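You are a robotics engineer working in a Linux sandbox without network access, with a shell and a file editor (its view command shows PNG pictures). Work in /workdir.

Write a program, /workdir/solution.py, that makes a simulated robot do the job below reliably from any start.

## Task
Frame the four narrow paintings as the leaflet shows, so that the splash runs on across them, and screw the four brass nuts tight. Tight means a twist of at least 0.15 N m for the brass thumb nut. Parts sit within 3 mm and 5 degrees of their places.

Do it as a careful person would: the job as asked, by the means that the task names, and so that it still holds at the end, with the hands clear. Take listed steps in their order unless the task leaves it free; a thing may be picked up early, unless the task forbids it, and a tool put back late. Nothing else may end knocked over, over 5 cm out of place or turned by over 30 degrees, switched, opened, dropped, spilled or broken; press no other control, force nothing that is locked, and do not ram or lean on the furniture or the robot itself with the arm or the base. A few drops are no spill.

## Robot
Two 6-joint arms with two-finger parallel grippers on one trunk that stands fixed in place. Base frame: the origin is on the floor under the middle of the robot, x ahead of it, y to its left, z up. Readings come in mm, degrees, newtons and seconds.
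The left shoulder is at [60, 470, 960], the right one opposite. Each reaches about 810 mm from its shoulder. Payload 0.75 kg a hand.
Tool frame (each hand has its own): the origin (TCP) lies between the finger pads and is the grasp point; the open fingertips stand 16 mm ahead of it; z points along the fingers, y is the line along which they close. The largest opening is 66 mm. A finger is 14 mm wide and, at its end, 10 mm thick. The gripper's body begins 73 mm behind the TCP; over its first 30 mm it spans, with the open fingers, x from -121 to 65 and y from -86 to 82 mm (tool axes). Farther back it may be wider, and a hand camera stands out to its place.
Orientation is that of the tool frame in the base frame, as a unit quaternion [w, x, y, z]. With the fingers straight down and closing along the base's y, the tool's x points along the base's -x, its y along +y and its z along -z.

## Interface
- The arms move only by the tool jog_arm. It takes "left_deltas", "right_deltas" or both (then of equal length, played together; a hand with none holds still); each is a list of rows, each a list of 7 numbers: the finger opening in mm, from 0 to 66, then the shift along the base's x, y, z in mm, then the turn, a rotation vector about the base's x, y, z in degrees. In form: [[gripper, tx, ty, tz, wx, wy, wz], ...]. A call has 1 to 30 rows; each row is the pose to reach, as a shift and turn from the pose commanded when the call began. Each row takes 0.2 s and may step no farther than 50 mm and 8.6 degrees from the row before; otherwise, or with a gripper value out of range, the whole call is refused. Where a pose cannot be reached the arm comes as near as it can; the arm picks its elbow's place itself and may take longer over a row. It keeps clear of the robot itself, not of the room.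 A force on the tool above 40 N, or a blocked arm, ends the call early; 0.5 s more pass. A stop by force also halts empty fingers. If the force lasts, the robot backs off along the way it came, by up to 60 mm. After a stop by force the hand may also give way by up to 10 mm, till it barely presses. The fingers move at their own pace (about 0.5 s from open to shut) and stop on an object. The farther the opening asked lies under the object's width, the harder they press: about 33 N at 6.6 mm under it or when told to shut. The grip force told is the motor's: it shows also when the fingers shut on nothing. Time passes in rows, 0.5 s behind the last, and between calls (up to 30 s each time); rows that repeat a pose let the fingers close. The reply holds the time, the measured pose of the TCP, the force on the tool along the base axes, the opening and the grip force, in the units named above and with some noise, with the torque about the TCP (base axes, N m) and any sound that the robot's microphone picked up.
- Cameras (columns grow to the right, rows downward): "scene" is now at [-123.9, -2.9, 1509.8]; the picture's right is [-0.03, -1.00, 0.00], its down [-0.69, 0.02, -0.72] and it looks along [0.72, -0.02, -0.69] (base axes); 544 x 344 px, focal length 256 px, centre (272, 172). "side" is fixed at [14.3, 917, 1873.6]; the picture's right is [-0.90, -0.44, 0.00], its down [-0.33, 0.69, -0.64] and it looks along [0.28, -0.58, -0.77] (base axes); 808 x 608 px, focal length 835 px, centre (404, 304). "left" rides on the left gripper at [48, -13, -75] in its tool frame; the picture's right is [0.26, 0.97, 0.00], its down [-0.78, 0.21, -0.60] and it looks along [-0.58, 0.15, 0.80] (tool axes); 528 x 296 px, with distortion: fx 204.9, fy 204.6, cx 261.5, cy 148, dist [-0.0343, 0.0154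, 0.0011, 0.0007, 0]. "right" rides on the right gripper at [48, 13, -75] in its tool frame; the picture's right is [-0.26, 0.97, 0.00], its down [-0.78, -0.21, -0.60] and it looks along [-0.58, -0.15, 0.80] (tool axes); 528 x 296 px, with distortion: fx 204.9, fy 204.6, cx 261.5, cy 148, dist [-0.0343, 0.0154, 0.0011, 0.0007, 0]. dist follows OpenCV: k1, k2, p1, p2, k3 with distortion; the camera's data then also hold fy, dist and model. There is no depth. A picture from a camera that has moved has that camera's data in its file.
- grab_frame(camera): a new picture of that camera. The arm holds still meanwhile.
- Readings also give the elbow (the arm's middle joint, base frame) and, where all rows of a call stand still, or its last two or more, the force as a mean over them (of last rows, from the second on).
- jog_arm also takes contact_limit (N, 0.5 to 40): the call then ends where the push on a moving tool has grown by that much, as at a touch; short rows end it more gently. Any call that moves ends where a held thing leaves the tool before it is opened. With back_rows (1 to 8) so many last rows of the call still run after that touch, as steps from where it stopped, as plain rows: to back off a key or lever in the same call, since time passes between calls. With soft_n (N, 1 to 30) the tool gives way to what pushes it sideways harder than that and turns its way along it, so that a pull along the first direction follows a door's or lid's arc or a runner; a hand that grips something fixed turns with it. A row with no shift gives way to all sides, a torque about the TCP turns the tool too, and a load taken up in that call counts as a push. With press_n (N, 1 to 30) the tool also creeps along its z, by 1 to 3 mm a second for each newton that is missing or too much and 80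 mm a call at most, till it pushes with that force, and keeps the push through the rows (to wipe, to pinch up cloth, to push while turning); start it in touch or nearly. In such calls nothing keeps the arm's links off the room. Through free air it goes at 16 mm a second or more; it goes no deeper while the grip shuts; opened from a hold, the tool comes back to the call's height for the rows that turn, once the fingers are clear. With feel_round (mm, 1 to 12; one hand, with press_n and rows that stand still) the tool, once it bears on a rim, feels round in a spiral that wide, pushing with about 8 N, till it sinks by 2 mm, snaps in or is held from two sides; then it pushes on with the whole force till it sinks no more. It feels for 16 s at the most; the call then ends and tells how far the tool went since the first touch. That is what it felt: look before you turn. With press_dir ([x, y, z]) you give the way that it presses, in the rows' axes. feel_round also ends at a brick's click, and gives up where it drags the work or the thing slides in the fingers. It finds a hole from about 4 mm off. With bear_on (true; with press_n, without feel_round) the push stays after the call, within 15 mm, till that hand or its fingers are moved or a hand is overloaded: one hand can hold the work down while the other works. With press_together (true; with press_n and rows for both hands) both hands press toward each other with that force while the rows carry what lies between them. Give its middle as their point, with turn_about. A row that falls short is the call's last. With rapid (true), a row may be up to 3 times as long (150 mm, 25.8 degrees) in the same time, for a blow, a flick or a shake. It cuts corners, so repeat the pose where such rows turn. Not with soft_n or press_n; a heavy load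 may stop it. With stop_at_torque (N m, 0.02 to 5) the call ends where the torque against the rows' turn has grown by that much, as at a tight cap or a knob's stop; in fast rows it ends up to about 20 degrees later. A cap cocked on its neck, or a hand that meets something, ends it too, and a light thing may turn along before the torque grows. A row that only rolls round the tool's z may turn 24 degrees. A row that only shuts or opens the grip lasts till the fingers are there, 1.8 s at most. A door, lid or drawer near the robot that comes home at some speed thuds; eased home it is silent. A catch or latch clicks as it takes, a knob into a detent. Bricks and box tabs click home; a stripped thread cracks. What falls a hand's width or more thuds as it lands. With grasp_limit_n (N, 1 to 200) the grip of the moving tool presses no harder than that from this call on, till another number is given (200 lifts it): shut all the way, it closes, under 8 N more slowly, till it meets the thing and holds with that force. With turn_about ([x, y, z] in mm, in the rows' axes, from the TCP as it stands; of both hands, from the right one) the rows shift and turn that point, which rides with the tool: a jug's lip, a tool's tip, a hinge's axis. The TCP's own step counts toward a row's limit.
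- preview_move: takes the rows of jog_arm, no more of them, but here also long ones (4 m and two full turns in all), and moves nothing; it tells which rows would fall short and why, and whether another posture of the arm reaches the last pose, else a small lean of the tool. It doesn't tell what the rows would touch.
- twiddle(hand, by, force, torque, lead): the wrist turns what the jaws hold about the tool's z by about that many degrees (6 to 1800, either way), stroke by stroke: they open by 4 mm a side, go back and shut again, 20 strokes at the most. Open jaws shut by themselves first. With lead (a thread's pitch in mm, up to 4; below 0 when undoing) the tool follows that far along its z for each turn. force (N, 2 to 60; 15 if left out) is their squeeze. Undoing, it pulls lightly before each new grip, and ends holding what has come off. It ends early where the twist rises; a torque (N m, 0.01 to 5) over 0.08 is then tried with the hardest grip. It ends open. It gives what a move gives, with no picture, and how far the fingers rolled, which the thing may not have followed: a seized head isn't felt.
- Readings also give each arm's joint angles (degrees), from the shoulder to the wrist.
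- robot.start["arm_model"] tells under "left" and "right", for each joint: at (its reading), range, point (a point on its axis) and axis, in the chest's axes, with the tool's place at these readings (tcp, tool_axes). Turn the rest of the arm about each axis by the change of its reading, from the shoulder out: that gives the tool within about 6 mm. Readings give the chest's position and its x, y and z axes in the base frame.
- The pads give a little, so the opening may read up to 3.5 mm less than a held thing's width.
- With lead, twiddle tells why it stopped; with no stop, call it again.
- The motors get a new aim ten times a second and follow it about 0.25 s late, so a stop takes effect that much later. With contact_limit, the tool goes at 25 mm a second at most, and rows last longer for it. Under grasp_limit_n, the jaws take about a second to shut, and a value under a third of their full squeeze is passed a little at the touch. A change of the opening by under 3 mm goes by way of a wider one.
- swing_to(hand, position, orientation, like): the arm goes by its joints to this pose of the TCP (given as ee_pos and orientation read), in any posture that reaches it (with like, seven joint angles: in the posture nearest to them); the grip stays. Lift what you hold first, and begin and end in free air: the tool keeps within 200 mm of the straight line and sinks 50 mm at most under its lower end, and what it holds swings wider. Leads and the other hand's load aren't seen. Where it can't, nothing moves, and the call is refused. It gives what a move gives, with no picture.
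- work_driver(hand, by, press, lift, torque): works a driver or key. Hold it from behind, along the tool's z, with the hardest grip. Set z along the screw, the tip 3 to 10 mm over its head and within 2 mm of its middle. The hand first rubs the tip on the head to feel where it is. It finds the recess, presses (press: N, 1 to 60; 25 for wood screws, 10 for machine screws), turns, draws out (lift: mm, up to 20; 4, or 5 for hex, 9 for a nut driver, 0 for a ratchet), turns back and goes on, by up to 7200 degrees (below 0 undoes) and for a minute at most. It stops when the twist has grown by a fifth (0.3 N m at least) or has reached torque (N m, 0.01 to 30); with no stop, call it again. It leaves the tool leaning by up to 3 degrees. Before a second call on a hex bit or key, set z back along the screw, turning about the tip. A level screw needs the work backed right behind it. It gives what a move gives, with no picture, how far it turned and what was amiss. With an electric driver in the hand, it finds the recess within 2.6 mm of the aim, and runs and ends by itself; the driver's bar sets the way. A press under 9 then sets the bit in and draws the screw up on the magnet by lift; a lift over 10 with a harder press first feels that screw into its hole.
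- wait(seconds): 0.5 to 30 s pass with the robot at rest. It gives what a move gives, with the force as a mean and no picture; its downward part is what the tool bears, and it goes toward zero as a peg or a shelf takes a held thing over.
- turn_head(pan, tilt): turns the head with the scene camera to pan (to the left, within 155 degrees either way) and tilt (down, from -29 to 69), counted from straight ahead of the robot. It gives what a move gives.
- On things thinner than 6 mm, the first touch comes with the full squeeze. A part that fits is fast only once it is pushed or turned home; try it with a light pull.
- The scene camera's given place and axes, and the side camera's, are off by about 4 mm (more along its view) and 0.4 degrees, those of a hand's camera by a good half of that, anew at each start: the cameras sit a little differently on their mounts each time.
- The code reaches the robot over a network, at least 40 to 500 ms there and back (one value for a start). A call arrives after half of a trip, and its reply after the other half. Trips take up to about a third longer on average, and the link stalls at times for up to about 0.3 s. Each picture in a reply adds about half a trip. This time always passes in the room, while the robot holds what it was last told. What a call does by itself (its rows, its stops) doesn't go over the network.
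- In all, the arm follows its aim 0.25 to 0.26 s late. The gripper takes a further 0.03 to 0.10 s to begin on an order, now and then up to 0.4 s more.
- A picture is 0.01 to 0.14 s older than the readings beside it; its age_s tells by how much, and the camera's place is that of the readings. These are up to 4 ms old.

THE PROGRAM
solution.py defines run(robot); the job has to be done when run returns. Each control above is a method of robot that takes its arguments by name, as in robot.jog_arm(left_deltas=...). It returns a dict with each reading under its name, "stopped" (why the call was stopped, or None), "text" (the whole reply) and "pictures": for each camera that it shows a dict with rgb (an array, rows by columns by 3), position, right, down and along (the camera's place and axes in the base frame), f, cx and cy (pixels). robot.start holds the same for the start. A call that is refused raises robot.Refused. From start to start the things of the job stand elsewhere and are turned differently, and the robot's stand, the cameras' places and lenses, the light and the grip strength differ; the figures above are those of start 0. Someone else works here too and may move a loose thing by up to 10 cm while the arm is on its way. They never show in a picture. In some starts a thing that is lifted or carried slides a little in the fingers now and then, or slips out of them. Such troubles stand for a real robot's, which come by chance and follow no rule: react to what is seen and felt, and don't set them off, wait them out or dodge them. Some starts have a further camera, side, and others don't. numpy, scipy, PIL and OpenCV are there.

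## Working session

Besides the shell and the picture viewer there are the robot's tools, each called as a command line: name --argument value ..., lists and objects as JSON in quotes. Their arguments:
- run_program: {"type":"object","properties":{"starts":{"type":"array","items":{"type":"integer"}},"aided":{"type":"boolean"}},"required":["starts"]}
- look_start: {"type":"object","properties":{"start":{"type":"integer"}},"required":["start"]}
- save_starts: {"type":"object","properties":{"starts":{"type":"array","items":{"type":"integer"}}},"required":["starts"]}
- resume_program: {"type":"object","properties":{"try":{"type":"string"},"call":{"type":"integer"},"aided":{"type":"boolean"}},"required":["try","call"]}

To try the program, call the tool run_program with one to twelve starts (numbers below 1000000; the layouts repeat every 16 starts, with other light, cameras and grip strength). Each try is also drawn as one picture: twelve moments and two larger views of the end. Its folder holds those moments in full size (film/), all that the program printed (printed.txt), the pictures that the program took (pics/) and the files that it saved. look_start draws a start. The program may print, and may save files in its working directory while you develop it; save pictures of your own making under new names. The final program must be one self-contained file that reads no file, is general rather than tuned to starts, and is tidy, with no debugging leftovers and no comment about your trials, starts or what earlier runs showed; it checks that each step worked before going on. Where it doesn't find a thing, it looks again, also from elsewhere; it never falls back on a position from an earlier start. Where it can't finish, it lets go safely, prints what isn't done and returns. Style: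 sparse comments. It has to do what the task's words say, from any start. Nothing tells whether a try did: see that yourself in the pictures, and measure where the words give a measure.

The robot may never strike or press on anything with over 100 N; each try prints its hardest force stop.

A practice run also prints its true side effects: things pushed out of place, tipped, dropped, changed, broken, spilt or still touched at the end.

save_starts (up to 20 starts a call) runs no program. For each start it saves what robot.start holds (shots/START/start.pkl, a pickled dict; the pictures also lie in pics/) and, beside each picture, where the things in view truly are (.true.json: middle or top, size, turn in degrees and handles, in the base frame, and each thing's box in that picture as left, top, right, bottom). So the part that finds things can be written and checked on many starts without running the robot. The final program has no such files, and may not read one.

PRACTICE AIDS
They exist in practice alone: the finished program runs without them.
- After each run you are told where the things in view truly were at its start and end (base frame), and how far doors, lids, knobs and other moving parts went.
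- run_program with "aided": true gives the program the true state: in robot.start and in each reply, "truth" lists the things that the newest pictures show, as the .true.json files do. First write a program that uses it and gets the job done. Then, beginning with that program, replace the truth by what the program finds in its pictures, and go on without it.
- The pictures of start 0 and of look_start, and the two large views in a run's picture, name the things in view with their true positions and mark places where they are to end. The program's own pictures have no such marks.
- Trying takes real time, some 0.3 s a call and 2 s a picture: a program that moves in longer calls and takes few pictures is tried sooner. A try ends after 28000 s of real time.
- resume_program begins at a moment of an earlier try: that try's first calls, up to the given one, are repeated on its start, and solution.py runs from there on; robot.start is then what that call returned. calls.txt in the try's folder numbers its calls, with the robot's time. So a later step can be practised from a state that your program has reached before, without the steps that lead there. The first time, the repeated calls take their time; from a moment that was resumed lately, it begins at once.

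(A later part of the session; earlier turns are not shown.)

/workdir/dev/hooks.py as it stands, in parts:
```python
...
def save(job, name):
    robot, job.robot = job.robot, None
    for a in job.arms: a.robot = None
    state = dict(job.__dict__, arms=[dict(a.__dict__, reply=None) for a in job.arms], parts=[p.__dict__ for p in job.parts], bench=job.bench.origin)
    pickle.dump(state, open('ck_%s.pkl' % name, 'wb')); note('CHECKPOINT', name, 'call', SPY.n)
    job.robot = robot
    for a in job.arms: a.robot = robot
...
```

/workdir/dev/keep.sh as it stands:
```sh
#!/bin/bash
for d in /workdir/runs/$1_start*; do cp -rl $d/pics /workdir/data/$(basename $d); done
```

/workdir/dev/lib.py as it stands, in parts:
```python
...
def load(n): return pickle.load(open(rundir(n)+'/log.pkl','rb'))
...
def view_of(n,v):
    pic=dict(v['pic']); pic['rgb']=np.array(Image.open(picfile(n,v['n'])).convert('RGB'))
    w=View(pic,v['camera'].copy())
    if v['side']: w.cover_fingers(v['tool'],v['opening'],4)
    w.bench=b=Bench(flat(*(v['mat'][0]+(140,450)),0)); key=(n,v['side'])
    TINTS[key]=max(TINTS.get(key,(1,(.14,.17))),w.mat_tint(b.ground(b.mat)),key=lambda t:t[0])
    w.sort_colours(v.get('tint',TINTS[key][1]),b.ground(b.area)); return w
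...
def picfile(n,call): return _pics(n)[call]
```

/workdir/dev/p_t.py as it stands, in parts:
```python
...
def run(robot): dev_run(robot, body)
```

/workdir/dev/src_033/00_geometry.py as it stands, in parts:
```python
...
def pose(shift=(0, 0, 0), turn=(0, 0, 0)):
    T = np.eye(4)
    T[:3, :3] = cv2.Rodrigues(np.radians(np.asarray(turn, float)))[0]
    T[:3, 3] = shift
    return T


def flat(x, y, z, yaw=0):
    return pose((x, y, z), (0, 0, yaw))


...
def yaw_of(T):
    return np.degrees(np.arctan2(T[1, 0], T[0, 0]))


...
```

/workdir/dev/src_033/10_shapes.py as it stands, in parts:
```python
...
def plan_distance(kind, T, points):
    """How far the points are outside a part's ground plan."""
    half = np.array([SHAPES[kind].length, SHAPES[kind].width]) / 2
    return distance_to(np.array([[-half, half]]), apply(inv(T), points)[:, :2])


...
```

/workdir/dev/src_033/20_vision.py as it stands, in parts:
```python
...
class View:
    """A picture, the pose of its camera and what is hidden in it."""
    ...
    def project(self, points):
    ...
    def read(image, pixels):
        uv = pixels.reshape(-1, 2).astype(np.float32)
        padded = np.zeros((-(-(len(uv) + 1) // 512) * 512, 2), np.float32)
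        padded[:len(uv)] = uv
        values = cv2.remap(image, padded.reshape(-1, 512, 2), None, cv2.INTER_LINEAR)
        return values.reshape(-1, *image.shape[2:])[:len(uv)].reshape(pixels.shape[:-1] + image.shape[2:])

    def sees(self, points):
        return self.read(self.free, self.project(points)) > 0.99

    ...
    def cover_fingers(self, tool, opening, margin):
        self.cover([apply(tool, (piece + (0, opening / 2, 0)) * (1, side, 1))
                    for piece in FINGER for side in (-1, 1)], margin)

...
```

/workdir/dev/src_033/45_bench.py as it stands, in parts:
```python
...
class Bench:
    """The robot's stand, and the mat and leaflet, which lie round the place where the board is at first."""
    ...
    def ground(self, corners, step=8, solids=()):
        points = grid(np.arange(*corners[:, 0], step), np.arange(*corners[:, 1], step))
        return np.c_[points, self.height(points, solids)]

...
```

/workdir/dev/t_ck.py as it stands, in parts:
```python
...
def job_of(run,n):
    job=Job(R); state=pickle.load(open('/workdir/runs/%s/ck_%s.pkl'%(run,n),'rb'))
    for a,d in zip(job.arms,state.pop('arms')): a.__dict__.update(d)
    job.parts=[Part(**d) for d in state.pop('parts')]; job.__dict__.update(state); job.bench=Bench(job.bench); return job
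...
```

run_program --starts '[128,130,131,133,135,136,139,141]' --aided true

```text
start 128: the program ran to its end; ended at 1199 s after 623 calls; force stops 0; side effects: none; picture: runs/033_start128/film.png
truly, at the start (base frame, mm): frame backboard middle [403.0, 45.0, 765.0], turned -90.0 degrees; mounting block middle [295.0, -216.0, 753.0], turned -82.0 degrees; narrow painting middle [489.0, 320.0, 754.0], turned 0.0 degrees; mounting block middle [381.0, -210.0, 753.0], turned -90.0 degrees; narrow painting middle [323.0, 320.0, 754.0], turned -180.0 degrees; mounting block middle [447.0, -501.0, 747.0], turned 19.0 degrees; narrow painting middle [626.0, 417.0, 754.0], turned 103.0 degrees; mounting block middle [497.0, -229.0, 753.0], turned -126.0 degrees; narrow painting middle [406.0, 320.0, 754.0], turned 0.0 degrees; long frame rail middle [552.0, 45.0, 758.0], turned -90.0 degrees; short frame rail middle [423.0, -318.0, 758.0], turned 0.0 degrees; long frame rail middle [602.0, 45.0, 758.0], turned -90.0 degrees; short frame rail middle [423.0, -370.0, 758.0], turned 0.0 degrees; brass thumb nut middle [321.0, 426.0, 754.0], turned -93.0 degrees; brass thumb nut middle [391.0, 488.0, 754.0], turned -97.0 degrees; brass thumb nut middle [545.0, 535.0, 748.0], turned -91.0 degrees
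truly, at the end (base frame, mm): frame backboard middle [399.0, 49.0, 765.0], turned -90.0 degrees; mounting block middle [398.0, -48.0, 759.0], turned 180.0 degrees; narrow painting middle [400.0, 147.0, 763.0], turned -90.0 degrees; mounting block middle [399.0, 82.0, 759.0], turned 180.0 degrees; narrow painting middle [400.0, 82.0, 763.0], turned -90.0 degrees; mounting block middle [400.0, 147.0, 759.0], turned 180.0 degrees; narrow painting middle [399.0, 17.0, 763.0], turned -90.0 degrees; mounting block middle [399.0, 17.0, 759.0], turned 180.0 degrees; narrow painting middle [399.0, -48.0, 763.0], turned -91.0 degrees; long frame rail middle [302.0, 50.0, 764.0], turned 90.0 degrees; short frame rail middle [398.0, -95.0, 764.0], turned 0.0 degrees; long frame rail middle [496.0, 49.0, 764.0], turned -90.0 degrees; short frame rail middle [400.0, 194.0, 764.0], turned 180.0 degrees; brass thumb nut middle [495.0, -96.0, 790.0], turned 165.0 degrees; brass thumb nut middle [497.0, 193.0, 790.0], turned -166.0 degrees; brass thumb nut middle [303.0, 195.0, 790.0], turned 178.0 degrees
calls 623 sim 1199 real 3254

start 130: the program ran to its end; ended at 2911 s after 785 calls; force stops 0; side effects: none; picture: runs/033_start130/film.png
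truly, at the start (base frame, mm): frame backboard middle [403.0, -5.0, 765.0], turned -90.0 degrees; mounting block middle [348.0, -528.0, 747.0], turned -135.0 degrees; narrow painting middle [595.0, 405.0, 754.0], turned -86.0 degrees; mounting block middle [322.0, -255.0, 753.0], turned -49.0 degrees; narrow painting middle [299.0, 280.0, 754.0], turned -171.0 degrees; mounting block middle [490.0, -237.0, 753.0], turned -117.0 degrees; narrow painting middle [642.0, 317.0, 753.0], turned -90.0 degrees; mounting block middle [618.0, -277.0, 753.0], turned 163.0 degrees; narrow painting middle [393.0, 244.0, 754.0], turned -171.0 degrees; long frame rail middle [552.0, -5.0, 758.0], turned -90.0 degrees; short frame rail middle [423.0, -368.0, 758.0], turned 0.0 degrees; long frame rail middle [602.0, -5.0, 758.0], turned -90.0 degrees; short frame rail middle [423.0, -420.0, 758.0], turned 0.0 degrees; brass thumb nut middle [366.0, 507.0, 748.0], turned 110.0 degrees; brass thumb nut middle [561.0, 253.0, 754.0], turned 95.0 degrees; brass thumb nut middle [379.0, 454.0, 751.0], turned -13.0 degrees
truly, at the end (base frame, mm): frame backboard middle [405.0, -8.0, 765.0], turned -90.0 degrees; mounting block middle [406.0, -106.0, 759.0], turned -180.0 degrees; narrow painting middle [405.0, 90.0, 763.0], turned -90.0 degrees; mounting block middle [405.0, 89.0, 759.0], turned 0.0 degrees; narrow painting middle [405.0, 25.0, 763.0], turned -90.0 degrees; mounting block middle [405.0, -41.0, 759.0], turned -180.0 degrees; narrow painting middle [406.0, -40.0, 763.0], turned -90.0 degrees; mounting block middle [405.0, 24.0, 759.0], turned -180.0 degrees; narrow painting middle [406.0, -105.0, 763.0], turned -89.0 degrees; long frame rail middle [503.0, -8.0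, 764.0], turned -90.0 degrees; short frame rail middle [342.0, -15.0, 783.0], turned 91.0 degrees; long frame rail middle [385.0, 393.0, 758.0], turned -60.0 degrees; short frame rail middle [308.0, -56.0, 764.0], turned 91.0 degrees; brass thumb nut middle [366.0, 507.0, 748.0], turned 110.0 degrees; brass thumb nut middle [561.0, 253.0, 754.0], turned 95.0 degrees; brass thumb nut middle [379.0, 454.0, 751.0], turned -14.0 degrees
FAILED 10 the left arm stopped in row 10 (left hand): the held thing left the tool; the commanded pose is now the measured one
calls 785 sim 2910 real 5954

start 131: the program ran to its end; ended at 1924 s after 834 calls; force stops 2, the hardest at 43 N; side effects: none; picture: runs/033_start131/film.png
truly, at the start (base frame, mm): frame backboard middle [403.0, -55.0, 765.0], turned -90.0 degrees; mounting block middle [313.0, -310.0, 753.0], turned -90.0 degrees; narrow painting middle [489.0, 220.0, 754.0], turned 0.0 degrees; mounting block middle [381.0, -310.0, 753.0], turned -90.0 degrees; narrow painting middle [323.0, 220.0, 754.0], turned -180.0 degrees; mounting block middle [449.0, -310.0, 753.0], turned -90.0 degrees; narrow painting middle [629.0, 216.0, 754.0], turned -106.0 degrees; mounting block middle [597.0, -308.0, 753.0], turned 67.0 degrees; narrow painting middle [410.0, 445.0, 752.0], turned -8.0 degrees; long frame rail middle [552.0, -55.0, 758.0], turned -90.0 degrees; short frame rail middle [423.0, -418.0, 758.0], turned 0.0 degrees; long frame rail middle [602.0, -55.0, 758.0], turned -90.0 degrees; short frame rail middle [364.0, -485.0, 758.0], turned -170.0 degrees; brass thumb nut middle [638.0, 350.0, 752.0], turned -55.0 degrees; brass thumb nut middle [548.0, 450.0, 748.0], turned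 67.0 degrees; brass thumb nut middle [554.0, 360.0, 754.0], turned 154.0 degrees
truly, at the end (base frame, mm): frame backboard middle [439.0, 59.0, 765.0], turned -104.0 degrees; mounting block middle [416.0, -36.0, 759.0], turned 166.0 degrees; narrow painting middle [463.0, 154.0, 763.0], turned -104.0 degrees; mounting block middle [431.0, 27.0, 759.0], turned 166.0 degrees; narrow painting middle [446.0, 91.0, 763.0], turned -104.0 degrees; mounting block middle [447.0, 91.0, 759.0], turned 166.0 degrees; narrow painting middle [432.0, 27.0, 763.0], turned -104.0 degrees; mounting block middle [462.0, 154.0, 759.0], turned -14.0 degrees; narrow painting middle [415.0, -36.0, 763.0], turned -104.0 degrees; long frame rail middle [344.0, 81.0, 764.0], turned -104.0 degrees; short frame rail middle [405.0, -82.0, 764.0], turned -13.0 degrees; long frame rail middle [533.0, 36.0, 764.0], turned -104.0 degrees; short frame rail middle [473.0, 200.0, 764.0], turned -14.0 degrees; brass thumb nut middle [382.0, 162.0, 779.0], turned -42.0 degrees; brass thumb nut middle [379.0, 222.0, 790.0], turned -36.0 degrees; brass thumb nut middle [567.0, 176.0, 790.0], turned 90.0 degrees
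FAILED 15 a nut could not be made out
calls 834 sim 1923 real 4605

start 133: the program ran to its end; ended at 1220 s after 628 calls; force stops 0; side effects: none; picture: runs/033_start133/film.png
truly, at the start (base frame, mm): frame backboard middle [403.0, -5.0, 765.0], turned -90.0 degrees; mounting block middle [332.0, -284.0, 753.0], turned 162.0 degrees; narrow painting middle [556.0, 264.0, 754.0], turned -30.0 degrees; mounting block middle [562.0, -292.0, 753.0], turned 38.0 degrees; narrow painting middle [323.0, 270.0, 754.0], turned -180.0 degrees; mounting block middle [449.0, -260.0, 753.0], turned -90.0 degrees; narrow painting middle [483.0, 450.0, 754.0], turned -176.0 degrees; mounting block middle [399.0, -534.0, 747.0], turned -42.0 degrees; narrow painting middle [406.0, 270.0, 754.0], turned 0.0 degrees; long frame rail middle [552.0, -5.0, 758.0], turned -90.0 degrees; short frame rail middle [423.0, -368.0, 758.0], turned 0.0 degrees; long frame rail middle [602.0, -5.0, 758.0], turned -90.0 degrees; short frame rail middle [423.0, -420.0, 758.0], turned 0.0 degrees; brass thumb nut middle [606.0, 433.0, 754.0], turned -135.0 degrees; brass thumb nut middle [557.0, 375.0, 754.0], turned 34.0 degrees; brass thumb nut middle [332.0, 483.0, 748.0], turned -139.0 degrees
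truly, at the end (base frame, mm): frame backboard middle [396.0, -9.0, 765.0], turned -91.0 degrees; mounting block middle [397.0, 88.0, 759.0], turned -1.0 degrees; narrow painting middle [398.0, 88.0, 763.0], turned -91.0 degrees; mounting block middle [396.0, 23.0, 759.0], turned -1.0 degrees; narrow painting middle [396.0, 23.0, 763.0], turned -91.0 degrees; mounting block middle [394.0, -107.0, 759.0], turned 179.0 degrees; narrow painting middle [395.0, -42.0, 763.0], turned -91.0 degrees; mounting block middle [395.0, -42.0, 759.0], turned -1.0 degrees; narrow painting middle [394.0, -107.0, 763.0], turned -91.0 degrees; long frame rail middle [299.0, -8.0, 764.0], turned -91.0 degrees; short frame rail middle [393.0, -154.0, 764.0], turned -1.0 degrees; long frame rail middle [493.0, -11.0, 764.0], turned -91.0 degrees; short frame rail middle [398.0, 135.0, 764.0], turned 179.0 degrees; brass thumb nut middle [301.0, 137.0, 790.0], turned 133.0 degrees; brass thumb nut middle [490.0, -155.0, 790.0], turned -76.0 degrees; brass thumb nut middle [495.0, 134.0, 790.0], turned 146.0 degrees
calls 628 sim 1220 real 3394

start 135: the program ran to its end; ended at 4337 s after 1142 calls; force stops 0; side effects: none; picture: runs/033_start135/film.png
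truly, at the start (base frame, mm): frame backboard middle [403.0, -55.0, 765.0], turned -90.0 degrees; mounting block middle [313.0, -310.0, 753.0], turned -90.0 degrees; narrow painting middle [489.0, 220.0, 754.0], turned 0.0 degrees; mounting block middle [411.0, -318.0, 753.0], turned -48.0 degrees; narrow painting middle [323.0, 220.0, 754.0], turned -180.0 degrees; mounting block middle [392.0, -582.0, 747.0], turned -32.0 degrees; narrow painting middle [484.0, 462.0, 748.0], turned 121.0 degrees; mounting block middle [599.0, -342.0, 753.0], turned 59.0 degrees; narrow painting middle [406.0, 220.0, 754.0], turned 0.0 degrees; long frame rail middle [543.0, 111.0, 758.0], turned 88.0 degrees; short frame rail middle [423.0, -418.0, 758.0], turned 0.0 degrees; long frame rail middle [602.0, -55.0, 758.0], turned -90.0 degrees; short frame rail middle [423.0, -470.0, 758.0], turned 0.0 degrees; brass thumb nut middle [739.0, 263.0, 748.0], turned -7.0 degrees; brass thumb nut middle [592.0, 136.0, 754.0], turned 116.0 degrees; brass thumb nut middle [508.0, 362.0, 754.0], turned 165.0 degrees
truly, at the end (base frame, mm): frame backboard middle [407.0, -41.0, 765.0], turned -89.0 degrees; mounting block middle [408.0, -74.0, 759.0], turned -179.0 degrees; narrow painting middle [414.0, 141.0, 754.0], turned 92.0 degrees; mounting block middle [410.0, -139.0, 759.0], turned 1.0 degrees; narrow painting middle [407.0, -9.0, 763.0], turned -88.0 degrees; mounting block middle [407.0, -8.0, 759.0], turned -179.0 degrees; narrow painting middle [409.0, -74.0, 763.0], turned -89.0 degrees; mounting block middle [405.0, 56.0, 759.0], turned 1.0 degrees; narrow painting middle [410.0, -139.0, 763.0], turned -89.0 degrees; long frame rail middle [311.0, -43.0, 764.0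], turned 91.0 degrees; short frame rail middle [411.0, -185.0, 764.0], turned 1.0 degrees; long frame rail middle [505.0, -38.0, 764.0], turned -89.0 degrees; short frame rail middle [404.0, 103.0, 764.0], turned 1.0 degrees; brass thumb nut middle [314.0, -188.0, 790.0], turned -121.0 degrees; brass thumb nut middle [508.0, -183.0, 790.0], turned 24.0 degrees; brass thumb nut middle [501.0, 106.0, 790.0], turned 98.0 degrees
FAILED 7 a painting is not where it was
calls 1142 sim 4337 real 8322

start 136: the program ran to its end; ended at 1932 s after 753 calls; force stops 0; side effects: none; picture: runs/033_start136/film.png
truly, at the start (base frame, mm): frame backboard middle [403.0, -105.0, 765.0], turned -90.0 degrees; mounting block middle [313.0, -360.0, 753.0], turned -90.0 degrees; narrow painting middle [475.0, 376.0, 752.0], turned -11.0 degrees; mounting block middle [381.0, -382.0, 753.0], turned -73.0 degrees; narrow painting middle [323.0, 170.0, 754.0], turned -180.0 degrees; mounting block middle [449.0, -360.0, 753.0], turned -90.0 degrees; narrow painting middle [624.0, 214.0, 754.0], turned -17.0 degrees; mounting block middle [426.0, -635.0, 747.0], turned 150.0 degrees; narrow painting middle [441.0, 203.0, 754.0], turned -12.0 degrees; long frame rail middle [552.0, -105.0, 758.0], turned -90.0 degrees; short frame rail middle [581.0, -372.0, 758.0], turned 18.0 degrees; long frame rail middle [602.0, -105.0, 758.0], turned -90.0 degrees; short frame rail middle [423.0, -520.0, 758.0], turned 0.0 degrees; brass thumb nut middle [567.0, 96.0, 754.0], turned 178.0 degrees; brass thumb nut middle [346.0, 401.0, 748.0], turned 67.0 degrees; brass thumb nut middle [302.0, 389.0, 748.0], turned -53.0 degrees
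truly, at the end (base frame, mm): frame backboard middle [393.0, -71.0, 765.0], turned -84.0 degrees; mounting block middle [390.0, -39.0, 759.0], turned -174.0 degrees; narrow painting middle [383.0, 27.0, 763.0], turned -84.0 degrees; mounting block middle [397.0, -103.0, 759.0], turned 6.0 degrees; narrow painting middle [389.0, -39.0, 763.0], turned -84.0 degrees; mounting block middle [403.0, -168.0, 759.0], turned 6.0 degrees; narrow painting middle [397.0, -104.0, 763.0], turned -84.0 degrees; mounting block middle [383.0, 27.0, 759.0], turned -174.0 degrees; narrow painting middle [403.0, -168.0, 763.0], turned -84.0 degrees; long frame rail middle [297.0, -81.0, 764.0], turned -84.0 degrees; short frame rail middle [408.0, -214.0, 764.0], turned 6.0 degrees; long frame rail middle [490.0, -60.0, 764.0], turned -84.0 degrees; short frame rail middle [378.0, 74.0, 764.0], turned 6.0 degrees; brass thumb nut middle [312.0, -224.0, 790.0], turned 106.0 degrees; brass thumb nut middle [475.0, 83.0, 790.0], turned 19.0 degrees; brass thumb nut middle [505.0, -204.0, 790.0], turned -132.0 degrees
calls 753 sim 1932 real 4633

start 139: the program ran to its end; ended at 1268 s after 619 calls; force stops 0; side effects: none; picture: runs/033_start139/film.png
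truly, at the start (base frame, mm): frame backboard middle [403.0, 95.0, 765.0], turned -90.0 degrees; mounting block middle [313.0, -160.0, 753.0], turned -90.0 degrees; narrow painting middle [489.0, 370.0, 754.0], turned 0.0 degrees; mounting block middle [381.0, -160.0, 753.0], turned -90.0 degrees; narrow painting middle [324.0, 392.0, 754.0], turned 175.0 degrees; mounting block middle [449.0, -160.0, 753.0], turned -90.0 degrees; narrow painting middle [572.0, 370.0, 754.0], turned 180.0 degrees; mounting block middle [548.0, -144.0, 753.0], turned -122.0 degrees; narrow painting middle [406.0, 370.0, 754.0], turned 0.0 degrees; long frame rail middle [552.0, 95.0, 758.0], turned -90.0 degrees; short frame rail middle [423.0, -268.0, 758.0], turned 0.0 degrees; long frame rail middle [602.0, 95.0, 758.0], turned -90.0 degrees; short frame rail middle [429.0, -366.0, 757.0], turned -14.0 degrees; brass thumb nut middle [338.0, 578.0, 748.0], turned 165.0 degrees; brass thumb nut middle [482.0, 585.0, 748.0], turned 147.0 degrees; brass thumb nut middle [641.0, 343.0, 751.0], turned 88.0 degrees
truly, at the end (base frame, mm): frame backboard middle [386.0, 63.0, 765.0], turned -98.0 degrees; mounting block middle [399.0, 160.0, 759.0], turned -8.0 degrees; narrow painting middle [399.0, 160.0, 763.0], turned -98.0 degrees; mounting block middle [390.0, 96.0, 759.0], turned -8.0 degrees; narrow painting middle [391.0, 96.0, 763.0], turned -98.0 degrees; mounting block middle [373.0, -33.0, 759.0], turned 172.0 degrees; narrow painting middle [382.0, 31.0, 763.0], turned -98.0 degrees; mounting block middle [382.0, 31.0, 759.0], turned 172.0 degrees; narrow painting middle [373.0, -33.0, 763.0], turned -98.0 degrees; long frame rail middle [290.0, 76.0, 764.0],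 turned -98.0 degrees; short frame rail middle [367.0, -80.0, 764.0], turned -8.0 degrees; long frame rail middle [482.0, 51.0, 764.0], turned -98.0 degrees; short frame rail middle [405.0, 207.0, 764.0], turned 172.0 degrees; brass thumb nut middle [463.0, -93.0, 790.0], turned 26.0 degrees; brass thumb nut middle [501.0, 194.0, 790.0], turned 64.0 degrees; brass thumb nut middle [271.0, -67.0, 790.0], turned -148.0 degrees
calls 619 sim 1267 real 3186

start 141: the program ran to its end; ended at 1220 s after 584 calls; force stops 0; side effects: none; picture: runs/033_start141/film.png
truly, at the start (base frame, mm): frame backboard middle [453.0, 45.0, 765.0], turned -90.0 degrees; mounting block middle [388.0, -180.0, 753.0], turned -36.0 degrees; narrow painting middle [539.0, 320.0, 754.0], turned 0.0 degrees; mounting block middle [647.0, -201.0, 753.0], turned -110.0 degrees; narrow painting middle [576.0, 532.0, 752.0], turned 5.0 degrees; mounting block middle [499.0, -210.0, 753.0], turned -90.0 degrees; narrow painting middle [661.0, 342.0, 754.0], turned 128.0 degrees; mounting block middle [567.0, -210.0, 753.0], turned -90.0 degrees; narrow painting middle [456.0, 320.0, 754.0], turned 0.0 degrees; long frame rail middle [602.0, 45.0, 758.0], turned -90.0 degrees; short frame rail middle [473.0, -318.0, 758.0], turned 0.0 degrees; long frame rail middle [652.0, 45.0, 758.0], turned -90.0 degrees; short frame rail middle [414.0, -449.0, 756.0], turned 64.0 degrees; brass thumb nut middle [666.0, 447.0, 754.0], turned -106.0 degrees; brass thumb nut middle [475.0, 482.0, 754.0], turned 122.0 degrees; brass thumb nut middle [382.0, 365.0, 754.0], turned -64.0 degrees
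truly, at the end (base frame, mm): frame backboard middle [449.0, 13.0, 765.0], turned -97.0 degrees; mounting block middle [460.0, 109.0, 759.0], turned 174.0 degrees; narrow painting middle [460.0, 109.0, 763.0], turned -96.0 degrees; mounting block middle [438.0, -84.0, 759.0], turned 173.0 degrees; narrow painting middle [452.0, 44.0, 763.0], turned -96.0 degrees; mounting block middle [453.0, 45.0, 759.0], turned -6.0 degrees; narrow painting middle [445.0, -20.0, 763.0], turned -97.0 degrees; mounting block middle [445.0, -20.0, 759.0], turned 173.0 degrees; narrow painting middle [438.0, -84.0, 763.0], turned -97.0 degrees; long frame rail middle [352.0, 24.0, 764.0], turned -97.0 degrees; short frame rail middle [433.0, -131.0, 764.0], turned -7.0 degrees; long frame rail middle [546.0, 2.0, 764.0], turned -97.0 degrees; short frame rail middle [465.0, 156.0, 764.0], turned 173.0 degrees; brass thumb nut middle [336.0, -120.0, 790.0], turned 156.0 degrees; brass thumb nut middle [562.0, 145.0, 790.0], turned 55.0 degrees; brass thumb nut middle [529.0, -142.0, 790.0], turned -155.0 degrees
calls 584 sim 1219 real 3076
```

```bash
cd /workdir; dev/keep.sh 033
for s in 128 133 136 139 141 131; do echo == $s; grep "TROUBLE\|STOP \|DROP\|FAILED\|Traceback" runs/033_start$s/notes.txt | grep -v "forced drop" | cut -c1-110 | sed 's/the commanded pose.*//' | head -24; done
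```

```text
== 128
[48 111] DROP at [ 402. -397.  821.]
[95 190] DROP at [ 382. -235.  822.]
[266 478] DROP at [302. 161. 846.]
[367 697] DROP at [ 350. -258.  834.]
[435 836] TROUBLE a short rail does not go in
[475 894] DROP at [ 360. -316.  825.]
[544 1038] DROP at [356.  32. 830.]
== 133
[127 233] DROP at [ 409. -182.  819.]
[147 285] TROUBLE a block could not be made out
[212 439] DROP at [431. 333. 819.]
[347 647] DROP at [335. -55. 837.]
[362 674] STOP jog_arm stopped in row 8 (left hand): the held thing left the tool; 
[362 674] TROUBLE the left arm stopped in row 8 (left hand): the held thing left the tool; 
[537 1056] DROP at [326.   2. 845.]
[592 1166] TROUBLE a nut does not go onto its stud
== 136
[47 112] DROP at [379. -10. 814.]
[123 269] DROP at [ 384. -207.  812.]
[139 332] DROP at [421. 156. 821.]
[191 517] DROP at [599. 266. 817.]
[240 622] STOP jog_arm stopped in row 5 (left hand): the held thing left the tool; 
[240 622] TROUBLE the left arm stopped in row 5 (left hand): the held thing left the tool; 
[278 697] DROP at [458. 288. 818.]
[355 843] STOP jog_arm stopped in row 10 (right hand): the held thing left the tool; 
[355 843] TROUBLE the right arm stopped in row 10 (right hand): the held thing left the tool; the commanded po
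[371 870] STOP jog_arm stopped in row 9 (right hand): the held thing left the tool; 
[371 870] TROUBLE the right arm stopped in row 9 (right hand): the held thing left the tool; the commanded pos
[414 965] DROP at [340.  14. 839.]
[527 1159] DROP at [417. 244. 833.]
[574 1266] DROP at [424. -74. 838.]
[600 1391] TROUBLE a nut could not be made out
[620 1508] TROUBLE a nut was not gripped well
[641 1612] TROUBLE a nut was not gripped well
== 139
[71 166] DROP at [329.  11. 808.]
[324 616] DROP at [343. 130. 832.]
[451 886] DROP at [391.  -0. 835.]
[553 1134] DROP at [557. 346. 831.]
== 141
[50 127] DROP at [ 373. -117.  820.]
[110 257] DROP at [378. -17. 820.]
[166 359] DROP at [ 553. -156.  822.]
[285 593] DROP at [423. 135. 819.]
[382 775] DROP at [ 393. -394.  836.]
== 131
[178 332] STOP jog_arm stopped in row 8 (right hand): the held thing left the tool; 
[178 332] TROUBLE the right arm stopped in row 8 (right hand): the held thing left the tool; the commanded pos
[217 400] DROP at [343. 101. 818.]
[283 508] STOP jog_arm stopped in row 5 (right hand): the held thing left the tool; 
[283 508] TROUBLE the right arm stopped in row 5 (right hand): the held thing left the tool; the commanded pos
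[412 751] TROUBLE a short rail does not go in
[458 836] STOP jog_arm stopped in row 9 (right hand): the held thing left the tool; 
[458 836] TROUBLE the right arm stopped in row 9 (right hand): the held thing left the tool; the commanded pos
[627 1192] DROP at [364. 112. 836.]
[652 1253] STOP jog_arm stopped in row 3 (left hand): the force on the tool passed its limit at 40 N (the read
[652 1253] TROUBLE the left arm stopped in row 3 (left hand): the force on the tool passed its limit at 40 N (
[676 1316] TROUBLE a nut could not be made out
[695 1378] TROUBLE a nut could not be made out
[714 1449] TROUBLE a nut could not be made out
[738 1544] TROUBLE a nut could not be made out
[762 1620] TROUBLE a nut could not be made out
[786 1719] STOP jog_arm stopped in row 6 (left hand): the force on the tool passed its limit at 43 N (the read
[786 1719] TROUBLE the left arm stopped in row 6 (left hand): the force on the tool passed its limit at 43 N (
[805 1802] TROUBLE a nut could not be made out
[829 1913] TROUBLE a nut could not be made out
[833 1923] FAILED 15 a nut could not be made out
```

```bash
cd /workdir; for s in 130 135; do echo == $s; grep "TROUBLE\|DROP\|FAILED\|Traceback\|CHECKP" runs/033_start$s/notes.txt | grep -v "forced drop" | cut -c1-100 | sed 's/CHECKPOINT/CK/' | head -50; done
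```

```text
== 130
[41 79] CK 0 call 41
[140 601] CK 1 call 140
[160 642] CK 2 call 160
[179 676] CK 3 call 179
[189 710] DROP at [370. -94. 823.]
[197 726] TROUBLE the frame is not where it was
[260 890] CK 4 call 260
[263 900] TROUBLE a painting is not where it was
[366 1384] CK 5 call 366
[386 1431] CK 6 call 386
[394 1444] DROP at [294. 322. 820.]
[422 1492] CK 7 call 422
[442 1530] CK 8 call 442
[491 1655] TROUBLE a long rail does not go in
[511 1759] TROUBLE a long rail was not gripped well
[536 1902] TROUBLE a long rail was not gripped well
[583 2040] CK 9 call 583
[609 2078] CK 10 call 609
[611 2091] TROUBLE a short rail is not where it was
[622 2170] TROUBLE a short rail is not where it was
[669 2353] TROUBLE a short rail is not where it was
[679 2426] TROUBLE no short rail can be reached
[690 2489] TROUBLE no short rail can be reached
[699 2525] TROUBLE no short rail can be reached
[708 2546] TROUBLE no short rail can be reached
[724 2639] TROUBLE no short rail can be reached
[744 2730] TROUBLE a short rail was not gripped well
[780 2902] TROUBLE the left arm stopped in row 10 (left hand): the held thing left the tool; the com
[784 2910] FAILED 10 the left arm stopped in row 10 (left hand): the held thing left the tool; the c
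== 135
[41 72] CK 0 call 41
[60 126] CK 1 call 60
[71 148] DROP at [384. -18. 817.]
[91 179] TROUBLE a block was not gripped well
[144 280] CK 2 call 144
[165 340] CK 3 call 165
[184 372] CK 4 call 184
[219 446] CK 5 call 219
[244 487] CK 6 call 244
[252 499] DROP at [345. 144. 822.]
[283 557] CK 7 call 283
[290 570] DROP at [376.  57. 819.]
[309 610] TROUBLE a painting was not gripped well
[430 1411] TROUBLE a painting was not found
[445 1483] TROUBLE a painting is not where it was
[456 1540] TROUBLE a painting is not where it was
[574 2344] TROUBLE a painting was not found
[583 2378] TROUBLE a painting is not where it was
[707 3216] TROUBLE a painting was not found
[720 3275] TROUBLE a painting is not where it was
[730 3334] TROUBLE a painting is not where it was
[734 3365] FAILED 7 a painting is not where it was
[734 3365] CK 8 call 734
[741 3378] DROP at [358.  88. 847.]
[780 3471] CK 9 call 780
[788 3492] DROP at [ 605. -168.  836.]
[827 3550] CK 10 call 827
[906 3740] CK 11 call 906
[942 3817] CK 12 call 942
[944 3827] CK 13 call 944
[946 3829] CK 14 call 946
[948 3832] CK 15 call 948
[975 3874] DROP at [506. 262. 834.]
[1003 3922] CK 17 call 1003
[1010 3952] DROP at [498.  83. 830.]
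[1054 4051] CK 18 call 1054
[1077 4099] CK 19 call 1077
[1084 4135] DROP at [379. -68. 839.]
[1137 4329] CK 20 call 1137
```

```bash
cd /workdir; grep -v "  fit\|spread\|cal \|first\|rival\|face" runs/033_start130/notes.txt | cut -c1-110 | awk -F'[][ ]' '$2>=41 && $2<=145' | head -90
```

```text
[41 79] CHECKPOINT 0 call 41
[43 113] seen block [422. -92. 772.] y168 t20 m0.21 e0.21
[43 113]   => False block y0 true [ 490 -237  753] y-117 t0
[43 113] seen block [390. -81. 765.] y127 t6 m0.06 e0.01
[43 113]   => False block y0 true [ 490 -237  753] y-117 t0
[43 113] seen block [418. 119. 763.] y31 t15 m0.28 e0.28
[43 113]   => False block y0 true [ 490 -237  753] y-117 t0
[45 136] try block [519.  68. 770.]
[47 141] seen block [442.  39. 763.] y79 t6 m0.17 e0.21
[47 141]   => False block y86 true [ 490 -237  753] y-117 t0
[47 141] seen block [401.  52. 761.] y115 t1 m0.12 e0.12
[47 141]   => False block y86 true [ 490 -237  753] y-117 t0
[47 141] seen block [400.  27. 762.] y142 t2 m0.09 e0.07
[47 141]   => False block y86 true [ 490 -237  753] y-117 t0
[47 141] try block [541.  73. 746.]
[49 154] seen block [428. -20. 761.] y116 t1 m0.15 e0.13
[49 154]   => False block y86 true [ 490 -237  753] y-117 t0
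[49 154] seen block [678.  39. 748.] y40 t3 m0.53 e0.56
[49 154]   => False block y86 true [ 490 -237  753] y-117 t0
[49 154] seen block [441.  39. 761.] y77 t3 m0.36 e0.35
[49 154]   => False block y86 true [ 490 -237  753] y-117 t0
[49 154] try block [518.  34. 770.]
[51 176] seen block [423. -23. 766.] y121 t25 m0.18 e0.22
[51 176]   => False block y86 true [ 490 -237  753] y-117 t0
[51 176] seen block [400. -37. 761.] y145 t1 m0.16 e0.18
[51 176]   => False block y86 true [ 490 -237  753] y-117 t0
[51 176] seen block [448. -26. 758.] y93 t1 m0.20 e0.15
[51 176]   => False block y86 true [ 490 -237  753] y-117 t0
[54 199] try block [ 321. -247.  746.]
[56 207] seen block [ 319. -246.  754.] y131 t0 m0.95 e0.79
[56 207]   => True block y130 true [ 322 -255  753] y-49 t0
[60 218] seen block [421. -79. 765.] y1 t21 m0.10 e0.14
[60 218]   => False block y0 true [ 490 -237  753] y-117 t0
[60 218] seen block [423. -97. 760.] y166 t1 m0.14 e0.18
[60 218]   => False block y0 true [ 490 -237  753] y-117 t0
[60 218] seen block [392. -84. 764.] y124 t5 m0.06 e0.00
[60 218]   => False block y0 true [ 490 -237  753] y-117 t0
[62 242] try block [519.  68. 770.]
[64 247] seen block [405.  54. 761.] y117 t2 m0.12 e0.11
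[64 247]   => False block y87 true [ 490 -237  753] y-117 t0
[64 247] seen block [401. -35. 761.] y144 t1 m0.13 e0.16
[64 247]   => False block y87 true [ 490 -237  753] y-117 t0
[64 247] seen fallen block [415.  50. 774.] y57 t8 m0.19 e0.18
[64 247]   => False block y87 true [ 490 -237  753] y-117 t0
[64 247] try block [541.  73. 746.]
[66 265] seen block [428.  -3. 767.] y120 t6 m0.16 e0.10
[66 265]   => False block y86 true [ 490 -237  753] y-117 t0
[66 265] seen block [675.  43. 750.] y40 t3 m0.52 e0.47
[66 265]   => False block y86 true [ 490 -237  753] y-117 t0
[66 265] seen block [449. -22. 759.] y95 t1 m0.15 e0.11
[66 265]   => False block y86 true [ 490 -237  753] y-117 t0
[66 265] try block [519.  37. 770.]
[68 286] seen block [432. -27. 763.] y119 t2 m0.12 e0.14
[68 286]   => False block y86 true [ 490 -237  753] y-117 t0
[68 286] seen fallen block [396. -32. 765.] y146 t2 m0.25 e0.24
[68 286]   => False block y86 true [ 490 -237  753] y-117 t0
[68 286] seen block [451.  41. 765.] y85 t31 m0.12 e0.12
[68 286]   => False block y86 true [ 490 -237  753] y-117 t0
[71 309] try block [ 489. -228.  746.]
[73 318] seen block [ 489. -226.  753.] y63 t0 m0.98 e0.97
[73 318]   => True block y62 true [ 490 -237  753] y-117 t0
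[73 318] seen long rail [531.   3. 757.] y89 t7 m0.46 e0.48
[73 318]   => False long rail y91 true [552  -5 758] y-90 t0
[76 328] seen block [421. -79. 763.] y0 t11 m0.16 e0.15
[76 328]   => False block y0 true [ 490 -237  753] y-117 t0
[76 328] seen block [424. -98. 761.] y164 t3 m0.19 e0.18
[76 328]   => False block y0 true [ 490 -237  753] y-117 t0
[76 328] seen block [384. -80. 759.] y127 t2 m0.05 e0.02
[76 328]   => False block y0 true [ 490 -237  753] y-117 t0
[78 353] try block [519.  68. 770.]
[80 358] seen block [402. -35. 761.] y145 t2 m0.19 e0.21
[80 358]   => False block y86 true [ 490 -237  753] y-117 t0
[80 358] seen block [400.  50. 760.] y115 t0 m0.13 e0.13
[80 358]   => False block y86 true [ 490 -237  753] y-117 t0
[80 358] seen fallen block [417.  45. 771.] y62 t6 m0.29 e0.22
[80 358]   => False block y86 true [ 490 -237  753] y-117 t0
[80 358] try block [541.  72. 746.]
[82 374] seen block [429.  -5. 767.] y122 t6 m0.15 e0.13
[82 374]   => False block y86 true [ 490 -237  753] y-117 t0
[82 374] seen block [452. -16. 762.] y93 t13 m0.20 e0.14
[82 374]   => False block y86 true [ 490 -237  753] y-117 t0
[82 374] seen block [679.  40. 748.] y40 t3 m0.52 e0.55
[82 374]   => False block y86 true [ 490 -237  753] y-117 t0
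[82 374] try block [518.  35. 770.]
[84 397] seen block [424. -31. 759.] y120 t2 m0.18 e0.23
[84 397]   => False block y86 true [ 490 -237  753] y-117 t0
[84 397] seen block [400. -36. 761.] y146 t1 m0.16 e0.18
[84 397]   => False block y86 true [ 490 -237  753] y-117 t0
[84 397] seen block [448. -25. 758.] y94 t1 m0.16 e0.12
[84 397]   => False block y86 true [ 490 -237  753] y-117 t0
```

```bash
cd /workdir; cat dev/t_sv.py; python - <<'E'
exec(open('dev/t_ck.py').read())
job=job_of('033_start130',0)
for p in job.parts: print(p.kind,p.state,p.pose[:3,3].round(),round(yaw_of(p.pose)))
print(job.tints)
for s in (128,131,133,135,136,139,141): print(s,job_of('033_start%d'%s,0).tints)
E
```

```text
exec(open('/workdir/dev/t_ck.py').read())
n=(int(sys.argv[1]),int(sys.argv[2])); L=load(n); v=[v for v in L['views'] if not v['side']][int(sys.argv[3])]
w=view_of(n,v); print(v['n'],v['tint'])
parts=w.bench.detect(w,v['board']); off=offset(n)
for p in parts: print(p.kind,p.state,(p.pose[:3,3]-off).round(),round(yaw_of(p.pose)),end='; ')
c=lambda a: cv2.resize(a[115:245,130:440],None,fx=2.4,fy=2.4,interpolation=cv2.INTER_CUBIC)
a=c(w.rgb); b=c(np.dstack([w.colours['rail'],w.colours['pine'],w.colours['brass']])*255)
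Image.fromarray(np.clip(np.hstack([a,b]),0,255).astype(np.uint8)).save('/workdir/pics/m.png')
block lost [401.   4. 746.] 0
block lost [401.   4. 746.] 0
block lost [401.   4. 746.] 0
block lost [401.   4. 746.] 0
painting loose [ 432. -449.  740.] 83
painting loose [645. 329. 740.] -2
painting loose [297. 288. 746.] -83
painting loose [593. 415. 746.] 5
long rail loose [529.   1. 746.] 91
long rail loose [ 353. -459.  740.] 61
short rail loose [ 689. -576.  740.] -1
short rail loose [ 463. -581.  740.] -1
nut loose [358. 512. 740.] 0
nut loose [549. 257. 746.] 0
nut loose [384. 216. 746.] 0
nut loose [386. 193. 746.] 0
{'scene': (np.int64(1442), array([0.01, 0.27], dtype=float32)), 'left': (np.int64(1193), array([0.2 , 0.28], dtype=float32)), 'right': (np.int64(1135), array([0.19, 0.26], dtype=float32))}
128 {'scene': (np.int64(2140), array([0.18, 0.27], dtype=float32)), 'left': (np.int64(1165), array([0.14, 0.19], dtype=float32)), 'right': (np.int64(1154), array([0.13, 0.19], dtype=float32))}
131 {'scene': (np.int64(2178), array([0.14, 0.18], dtype=float32)), 'left': (np.int64(1230), array([0.13, 0.19], dtype=float32)), 'right': (np.int64(1078), array([0.13, 0.17], dtype=float32))}
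133 {'scene': (np.int64(2108), array([0.18, 0.23], dtype=float32)), 'left': (np.int64(1147), array([0.14, 0.21], dtype=float32)), 'right': (np.int64(1159), array([0.19, 0.21], dtype=float32))}
135 {'scene': (np.int64(2151), array([0.13, 0.16], dtype=float32)), 'left': (np.int64(1207), array([0.09, 0.18], dtype=float32)), 'right': (np.int64(1035), array([0.03, 0.09], dtype=float32))}
136 {'scene': (np.int64(2186), array([0.15, 0.19], dtype=float32)), 'left': (np.int64(1082), array([0.13, 0.16], dtype=float32)), 'right': (np.int64(1183), array([0.14, 0.18], dtype=float32))}
139 {'scene': (np.int64(1954), array([0.16, 0.21], dtype=float32)), 'left': (np.int64(944), array([0.14, 0.22], dtype=float32)), 'right': (np.int64(1064), array([0.12, 0.18], dtype=float32))}
141 {'scene': (np.int64(2208), array([0.2 , 0.24], dtype=float32)), 'left': (np.int64(1015), array([0.21, 0.27], dtype=float32)), 'right': (np.int64(957), array([0.21, 0.26], dtype=float32))}
```

```bash
cd /workdir; python - <<'E'
exec(open('dev/t_ck.py').read())
n=(33,130); L=load(n); v=[v for v in L['views'] if not v['side']][1]; w=view_of(n,v)
c=lambda a: cv2.resize(a[95:245,110:460],None,fx=2,fy=2,interpolation=cv2.INTER_CUBIC)
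a=c(w.rgb); b=c(np.dstack([w.colours['rail'],w.colours['pine'],w.colours['brass']])*255)
Image.fromarray(np.clip(np.hstack([a,b]),0,255).astype(np.uint8)).save('/workdir/pics/m.png')
g=w.bench.ground(w.bench.mat); p=w.project(g); rgb=w.read(w.smooth,p); print(np.percentile(rgb,[10,50,75,90],axis=0), (rgb.max(1)>250).mean())
E
```

```text
[[127.07 114.93  99.29]
 [249.89 227.83 175.96]
 [254.01 249.66 192.58]
 [254.68 254.31 201.61]] 0.49764639427603086
```

View /workdir/pics/m.png

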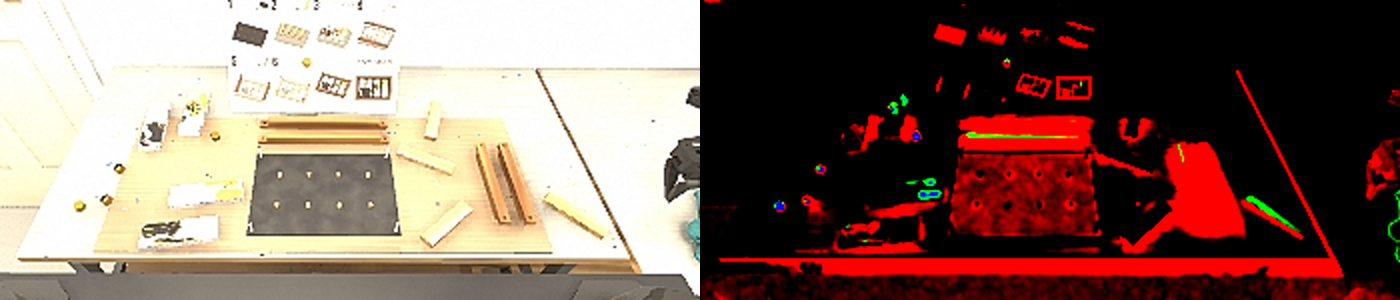

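```bash
cd /workdir; cat > dev/t_exp.py <<'E'
exec(open('dev/t_ck.py').read())
rows={}
for d in sorted(glob.glob('runs/0[23]*_start*')):
    n=(int(d[5:8]),int(d.split('start')[1]))
    if n[1] in rows or n[0]<21: continue
    try: L=load(n); out=[]
    except Exception: continue
    try:
      for side in (None,'left','right'):
        vs=[v for v in L['views'] if v['side']==side]; v=vs[1 if side is None else 2]
        pic=dict(v['pic']); pic['rgb']=np.array(Image.open(picfile(n,v['n'])).convert('RGB')); w=View(pic,v['camera'].copy())
        if side: w.cover_fingers(v['tool'],v['opening'],4)
        b=Bench(flat(*(v['mat'][0]+(140,450)),0)); g=b.ground(b.mat); g=g[w.sees(g)&(plan_distance('board',v['board'],g)>5)]
        out.append(int(np.percentile(w.read(w.smooth,w.project(g))[:,0],60)))
      rows[n[1]]=out
    except Exception as e: pass
a=np.array(list(rows.values())); print(len(a)); print('scene',np.sort(a[:,0])); print('hands',np.sort(a[:,1:].ravel()))
print({k:v for k,v in rows.items() if max(v)>215})
E
timeout 120 python dev/t_exp.py; ls shots | wc -l
```

```text
54
scene [131 136 137 140 140 142 143 144 144 144 145 146 147 148 148 148 149 150 152 152 152 153 153 154 155 156 158 159 159 160 161 161 162 162 162 163 163 164 165 165 165 167 170 171 174 175 178 179 179
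 186 195 196 219 253]
hands [119 120 126 134 137 138 141 142 143 143 144 148 149 149 150 150 150 151 151 152 155 155 155 156 156 156 156 158 158 158 158 158 159 159 159 160 160 160 160 161 162 162 163 163 163 163 164 164 164
 164 165 165 165 166 166 166 166 167 167 167 168 169 169 169 169 170 170 171 172 172 172 173 173 173 173 173 174 175 175 175 176 176 176 177 177 177 177 177 178 179 180 180 181 182 183 185 185 186
 187 188 191 195 196 196 198 200 209 217]
{104: [219, 143, 163], 130: [253, 182, 196], 141: [148, 217, 163]}
16
```

```bash
cd /workdir; grep -v "  fit\|spread\|cal \|first\|rival\|face" runs/033_start135/notes.txt | cut -c1-110 | awk -F'[][ ]' '$2>=288 && $2<=330' | head -34; echo; grep -v "  fit\|spread\|cal " runs/033_start131/notes.txt | cut -c1-110 | awk -F'[][ ]' '$2>=626 && $2<=676' | grep -v "=> False\|face" | head -50
```

```text
[289 567] grip 49.0 [-0.2  1.4 -1.2]
[290 570] DROP at [376.  57. 819.]
[292 572] TROUBLE forced drop
[298 584] put [ 0.1  0.2  0.  -0.   0.   0. ] m0.08 0.08 ['0.16', '0.12', '0.16']
[300 587] seen painting [413.  75. 766.] y-7 t3 m0.84 e0.61
[300 587]   => True painting y-6 true [408  73 769] y-96 t22
[300 587] plan painting left p10 o37 r-5 c5 at [413.  75. 758.]
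[303 595] seen painting [410.  77. 762.] y-6 t14 m0.91 e0.89
[303 595]   => True painting y-6 true [408  73 769] y-96 t22
[303 595] plan painting left p10 o15 r-5 c23 at [410.  75. 754.]
[306 604] seen painting [410.  75. 764.] y-4 t23 m0.69 e0.68
[306 604]   => True painting y-4 true [408  73 769] y-96 t22
[309 610] grip 15.5 [-5.1 -5.  -8.1]
[309 610] TROUBLE a painting was not gripped well
[315 622] put [ 0. -0.  0.  0.  0. -0.] m0.00 0.01 ['0.18', '0.06', '0.18']
[317 653] seen painting [483.  56. 765.] y106 t10 m0.34 e0.33
[317 653]   => False painting y0 true [415 102 759] y84 t171
[317 653] seen painting [311.  97. 795.] y95 t21 m0.19 e0.10
[317 653]   => False painting y0 true [415 102 759] y84 t171
[317 653] seen painting [486. 106. 750.] y175 t4 m0.74 e0.37
[317 653]   => False painting y0 true [415 102 759] y84 t171
[319 669] try painting [491. -28. 752.]
[321 678] seen painting [455. -23. 776.] y179 t15 m0.65 e0.50
[321 678]   => False painting y175 true [407 -29 763] y-91 t0
[321 678] seen painting [471. -59. 770.] y135 t1 m0.20 e0.24
[321 678]   => False painting y175 true [407 -29 763] y-91 t0
[321 678] seen painting [484. -25. 770.] y179 t9 m0.59 e0.64
[321 678]   => False painting y175 true [407 -29 763] y-91 t0
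[321 678] seen painting [650. -50. 758.] y-20 t7 m0.46 e0.40
[321 678]   => False painting y175 true [407 -29 763] y-91 t0
[321 678] seen painting [525. -52. 771.] y-68 t16 m0.22 e0.16
[321 678]   => False painting y175 true [407 -29 763] y-91 t0
[321 678] try painting [304.  83. 746.]
[324 705] seen painting [300. 120. 784.] y114 t25 m0.21 e0.18

[626 1189] grip 19.2 [-1.7  0.1 -1.2]
[627 1192] DROP at [364. 112. 836.]
[629 1194] TROUBLE forced drop
[636 1206] first nut m0.97 e0.95 h0.15
[636 1206] seen nut [370. 176. 754.] y-0 t0 m0.97 e0.95
[636 1206]   => True nut y0 true [373 171 754] y-26 t0
[636 1206] plan nut left p28 o0 r0 c12 at [370. 176. 746.]
[638 1219] first nut m0.99 e0.99 h0.04
[638 1219] seen nut [369. 175. 754.] y-0 t0 m0.99 e0.99
[638 1219]   => True nut y0 true [373 171 754] y-26 t0
[638 1219] plan nut left p28 o0 r0 c12 at [369. 175. 746.]
[640 1232] first nut m0.98 e0.96 h0.01
[640 1232] seen nut [371. 175. 753.] y-0 t0 m0.98 e0.96
[640 1232]   => True nut y0 true [373 171 754] y-26 t0
[642 1235] grip 19.8 [-1.7 -0.9  0.2]
[644 1239] stud [-0.4 -0.3]
[649 1248] rim 10.7 down 3.3
[652 1253] STOP jog_arm stopped in row 3 (left hand): the force on the tool passed its limit at 40 N (the read
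[652 1253] TROUBLE the left arm stopped in row 3 (left hand): the force on the tool passed its limit at 40 N (
[661 1268] plan nut left p28 o0 r0 c13 at [370. 174. 745.]
[664 1281] first nut m0.66 e0.65 h0.47
[664 1281] rival fallen nut m0.74 e0.62
[664 1281] seen nut [384. 170. 756.] y-0 t5 m0.66 e0.65
[664 1281]   => True upturned nut y0 true [381 159 779] y-39 t55
[664 1281] plan upturned nut left>(446,337,755,29) p28 o0 r0 c7 at [384. 170. 748.]
[666 1286] first fallen nut m0.49 e0.38 h0.00
[666 1286] rival fallen nut m0.49 e0.38
[666 1286] seen fallen nut [378. 165. 758.] y71 t2 m0.49 e0.38
[666 1286] plan upturned nut left>(446,337,755,29) p28 o0 r0 c7 at [384. 170. 748.]
[668 1294] first fallen nut m0.75 e0.73 h0.00
[668 1294] rival fallen nut m0.75 e0.73
[668 1294] seen fallen nut [380. 172. 756.] y98 t5 m0.75 e0.73
[668 1294]   => True fallen nut y98 true [381 159 779] y-39 t55
[668 1294] plan fallen nut left>(406,338,753,150) p42 o0 r0 c7 at [380. 172. 745.]
[672 1305] first fallen nut m0.39 e0.42 h0.00
[672 1305] rival nut m0.25 e0.26
[672 1305] seen fallen nut [374. 179. 755.] y133 t1 m0.39 e0.42
[672 1305] plan fallen nut left>(406,338,753,150) p42 o0 r0 c7 at [380. 172. 745.]
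[674 1311] first fallen nut m0.84 e0.79 h0.00
[674 1311] rival nut m0.70 e0.71
[674 1311] seen fallen nut [380. 154. 757.] y70 t0 m0.84 e0.79
[674 1311]   => True fallen nut y69 true [381 159 779] y-39 t55
[674 1311] plan fallen nut left>(406,338,753,150) p42 o0 r0 c6 at [380. 154. 746.]
[676 1316] first fallen nut m0.48 e0.44 h0.00
[676 1316] rival nut m0.36 e0.25
[676 1316] seen fallen nut [376. 152. 756.] y-150 t2 m0.48 e0.44
[676 1316] TROUBLE a nut could not be made out
```

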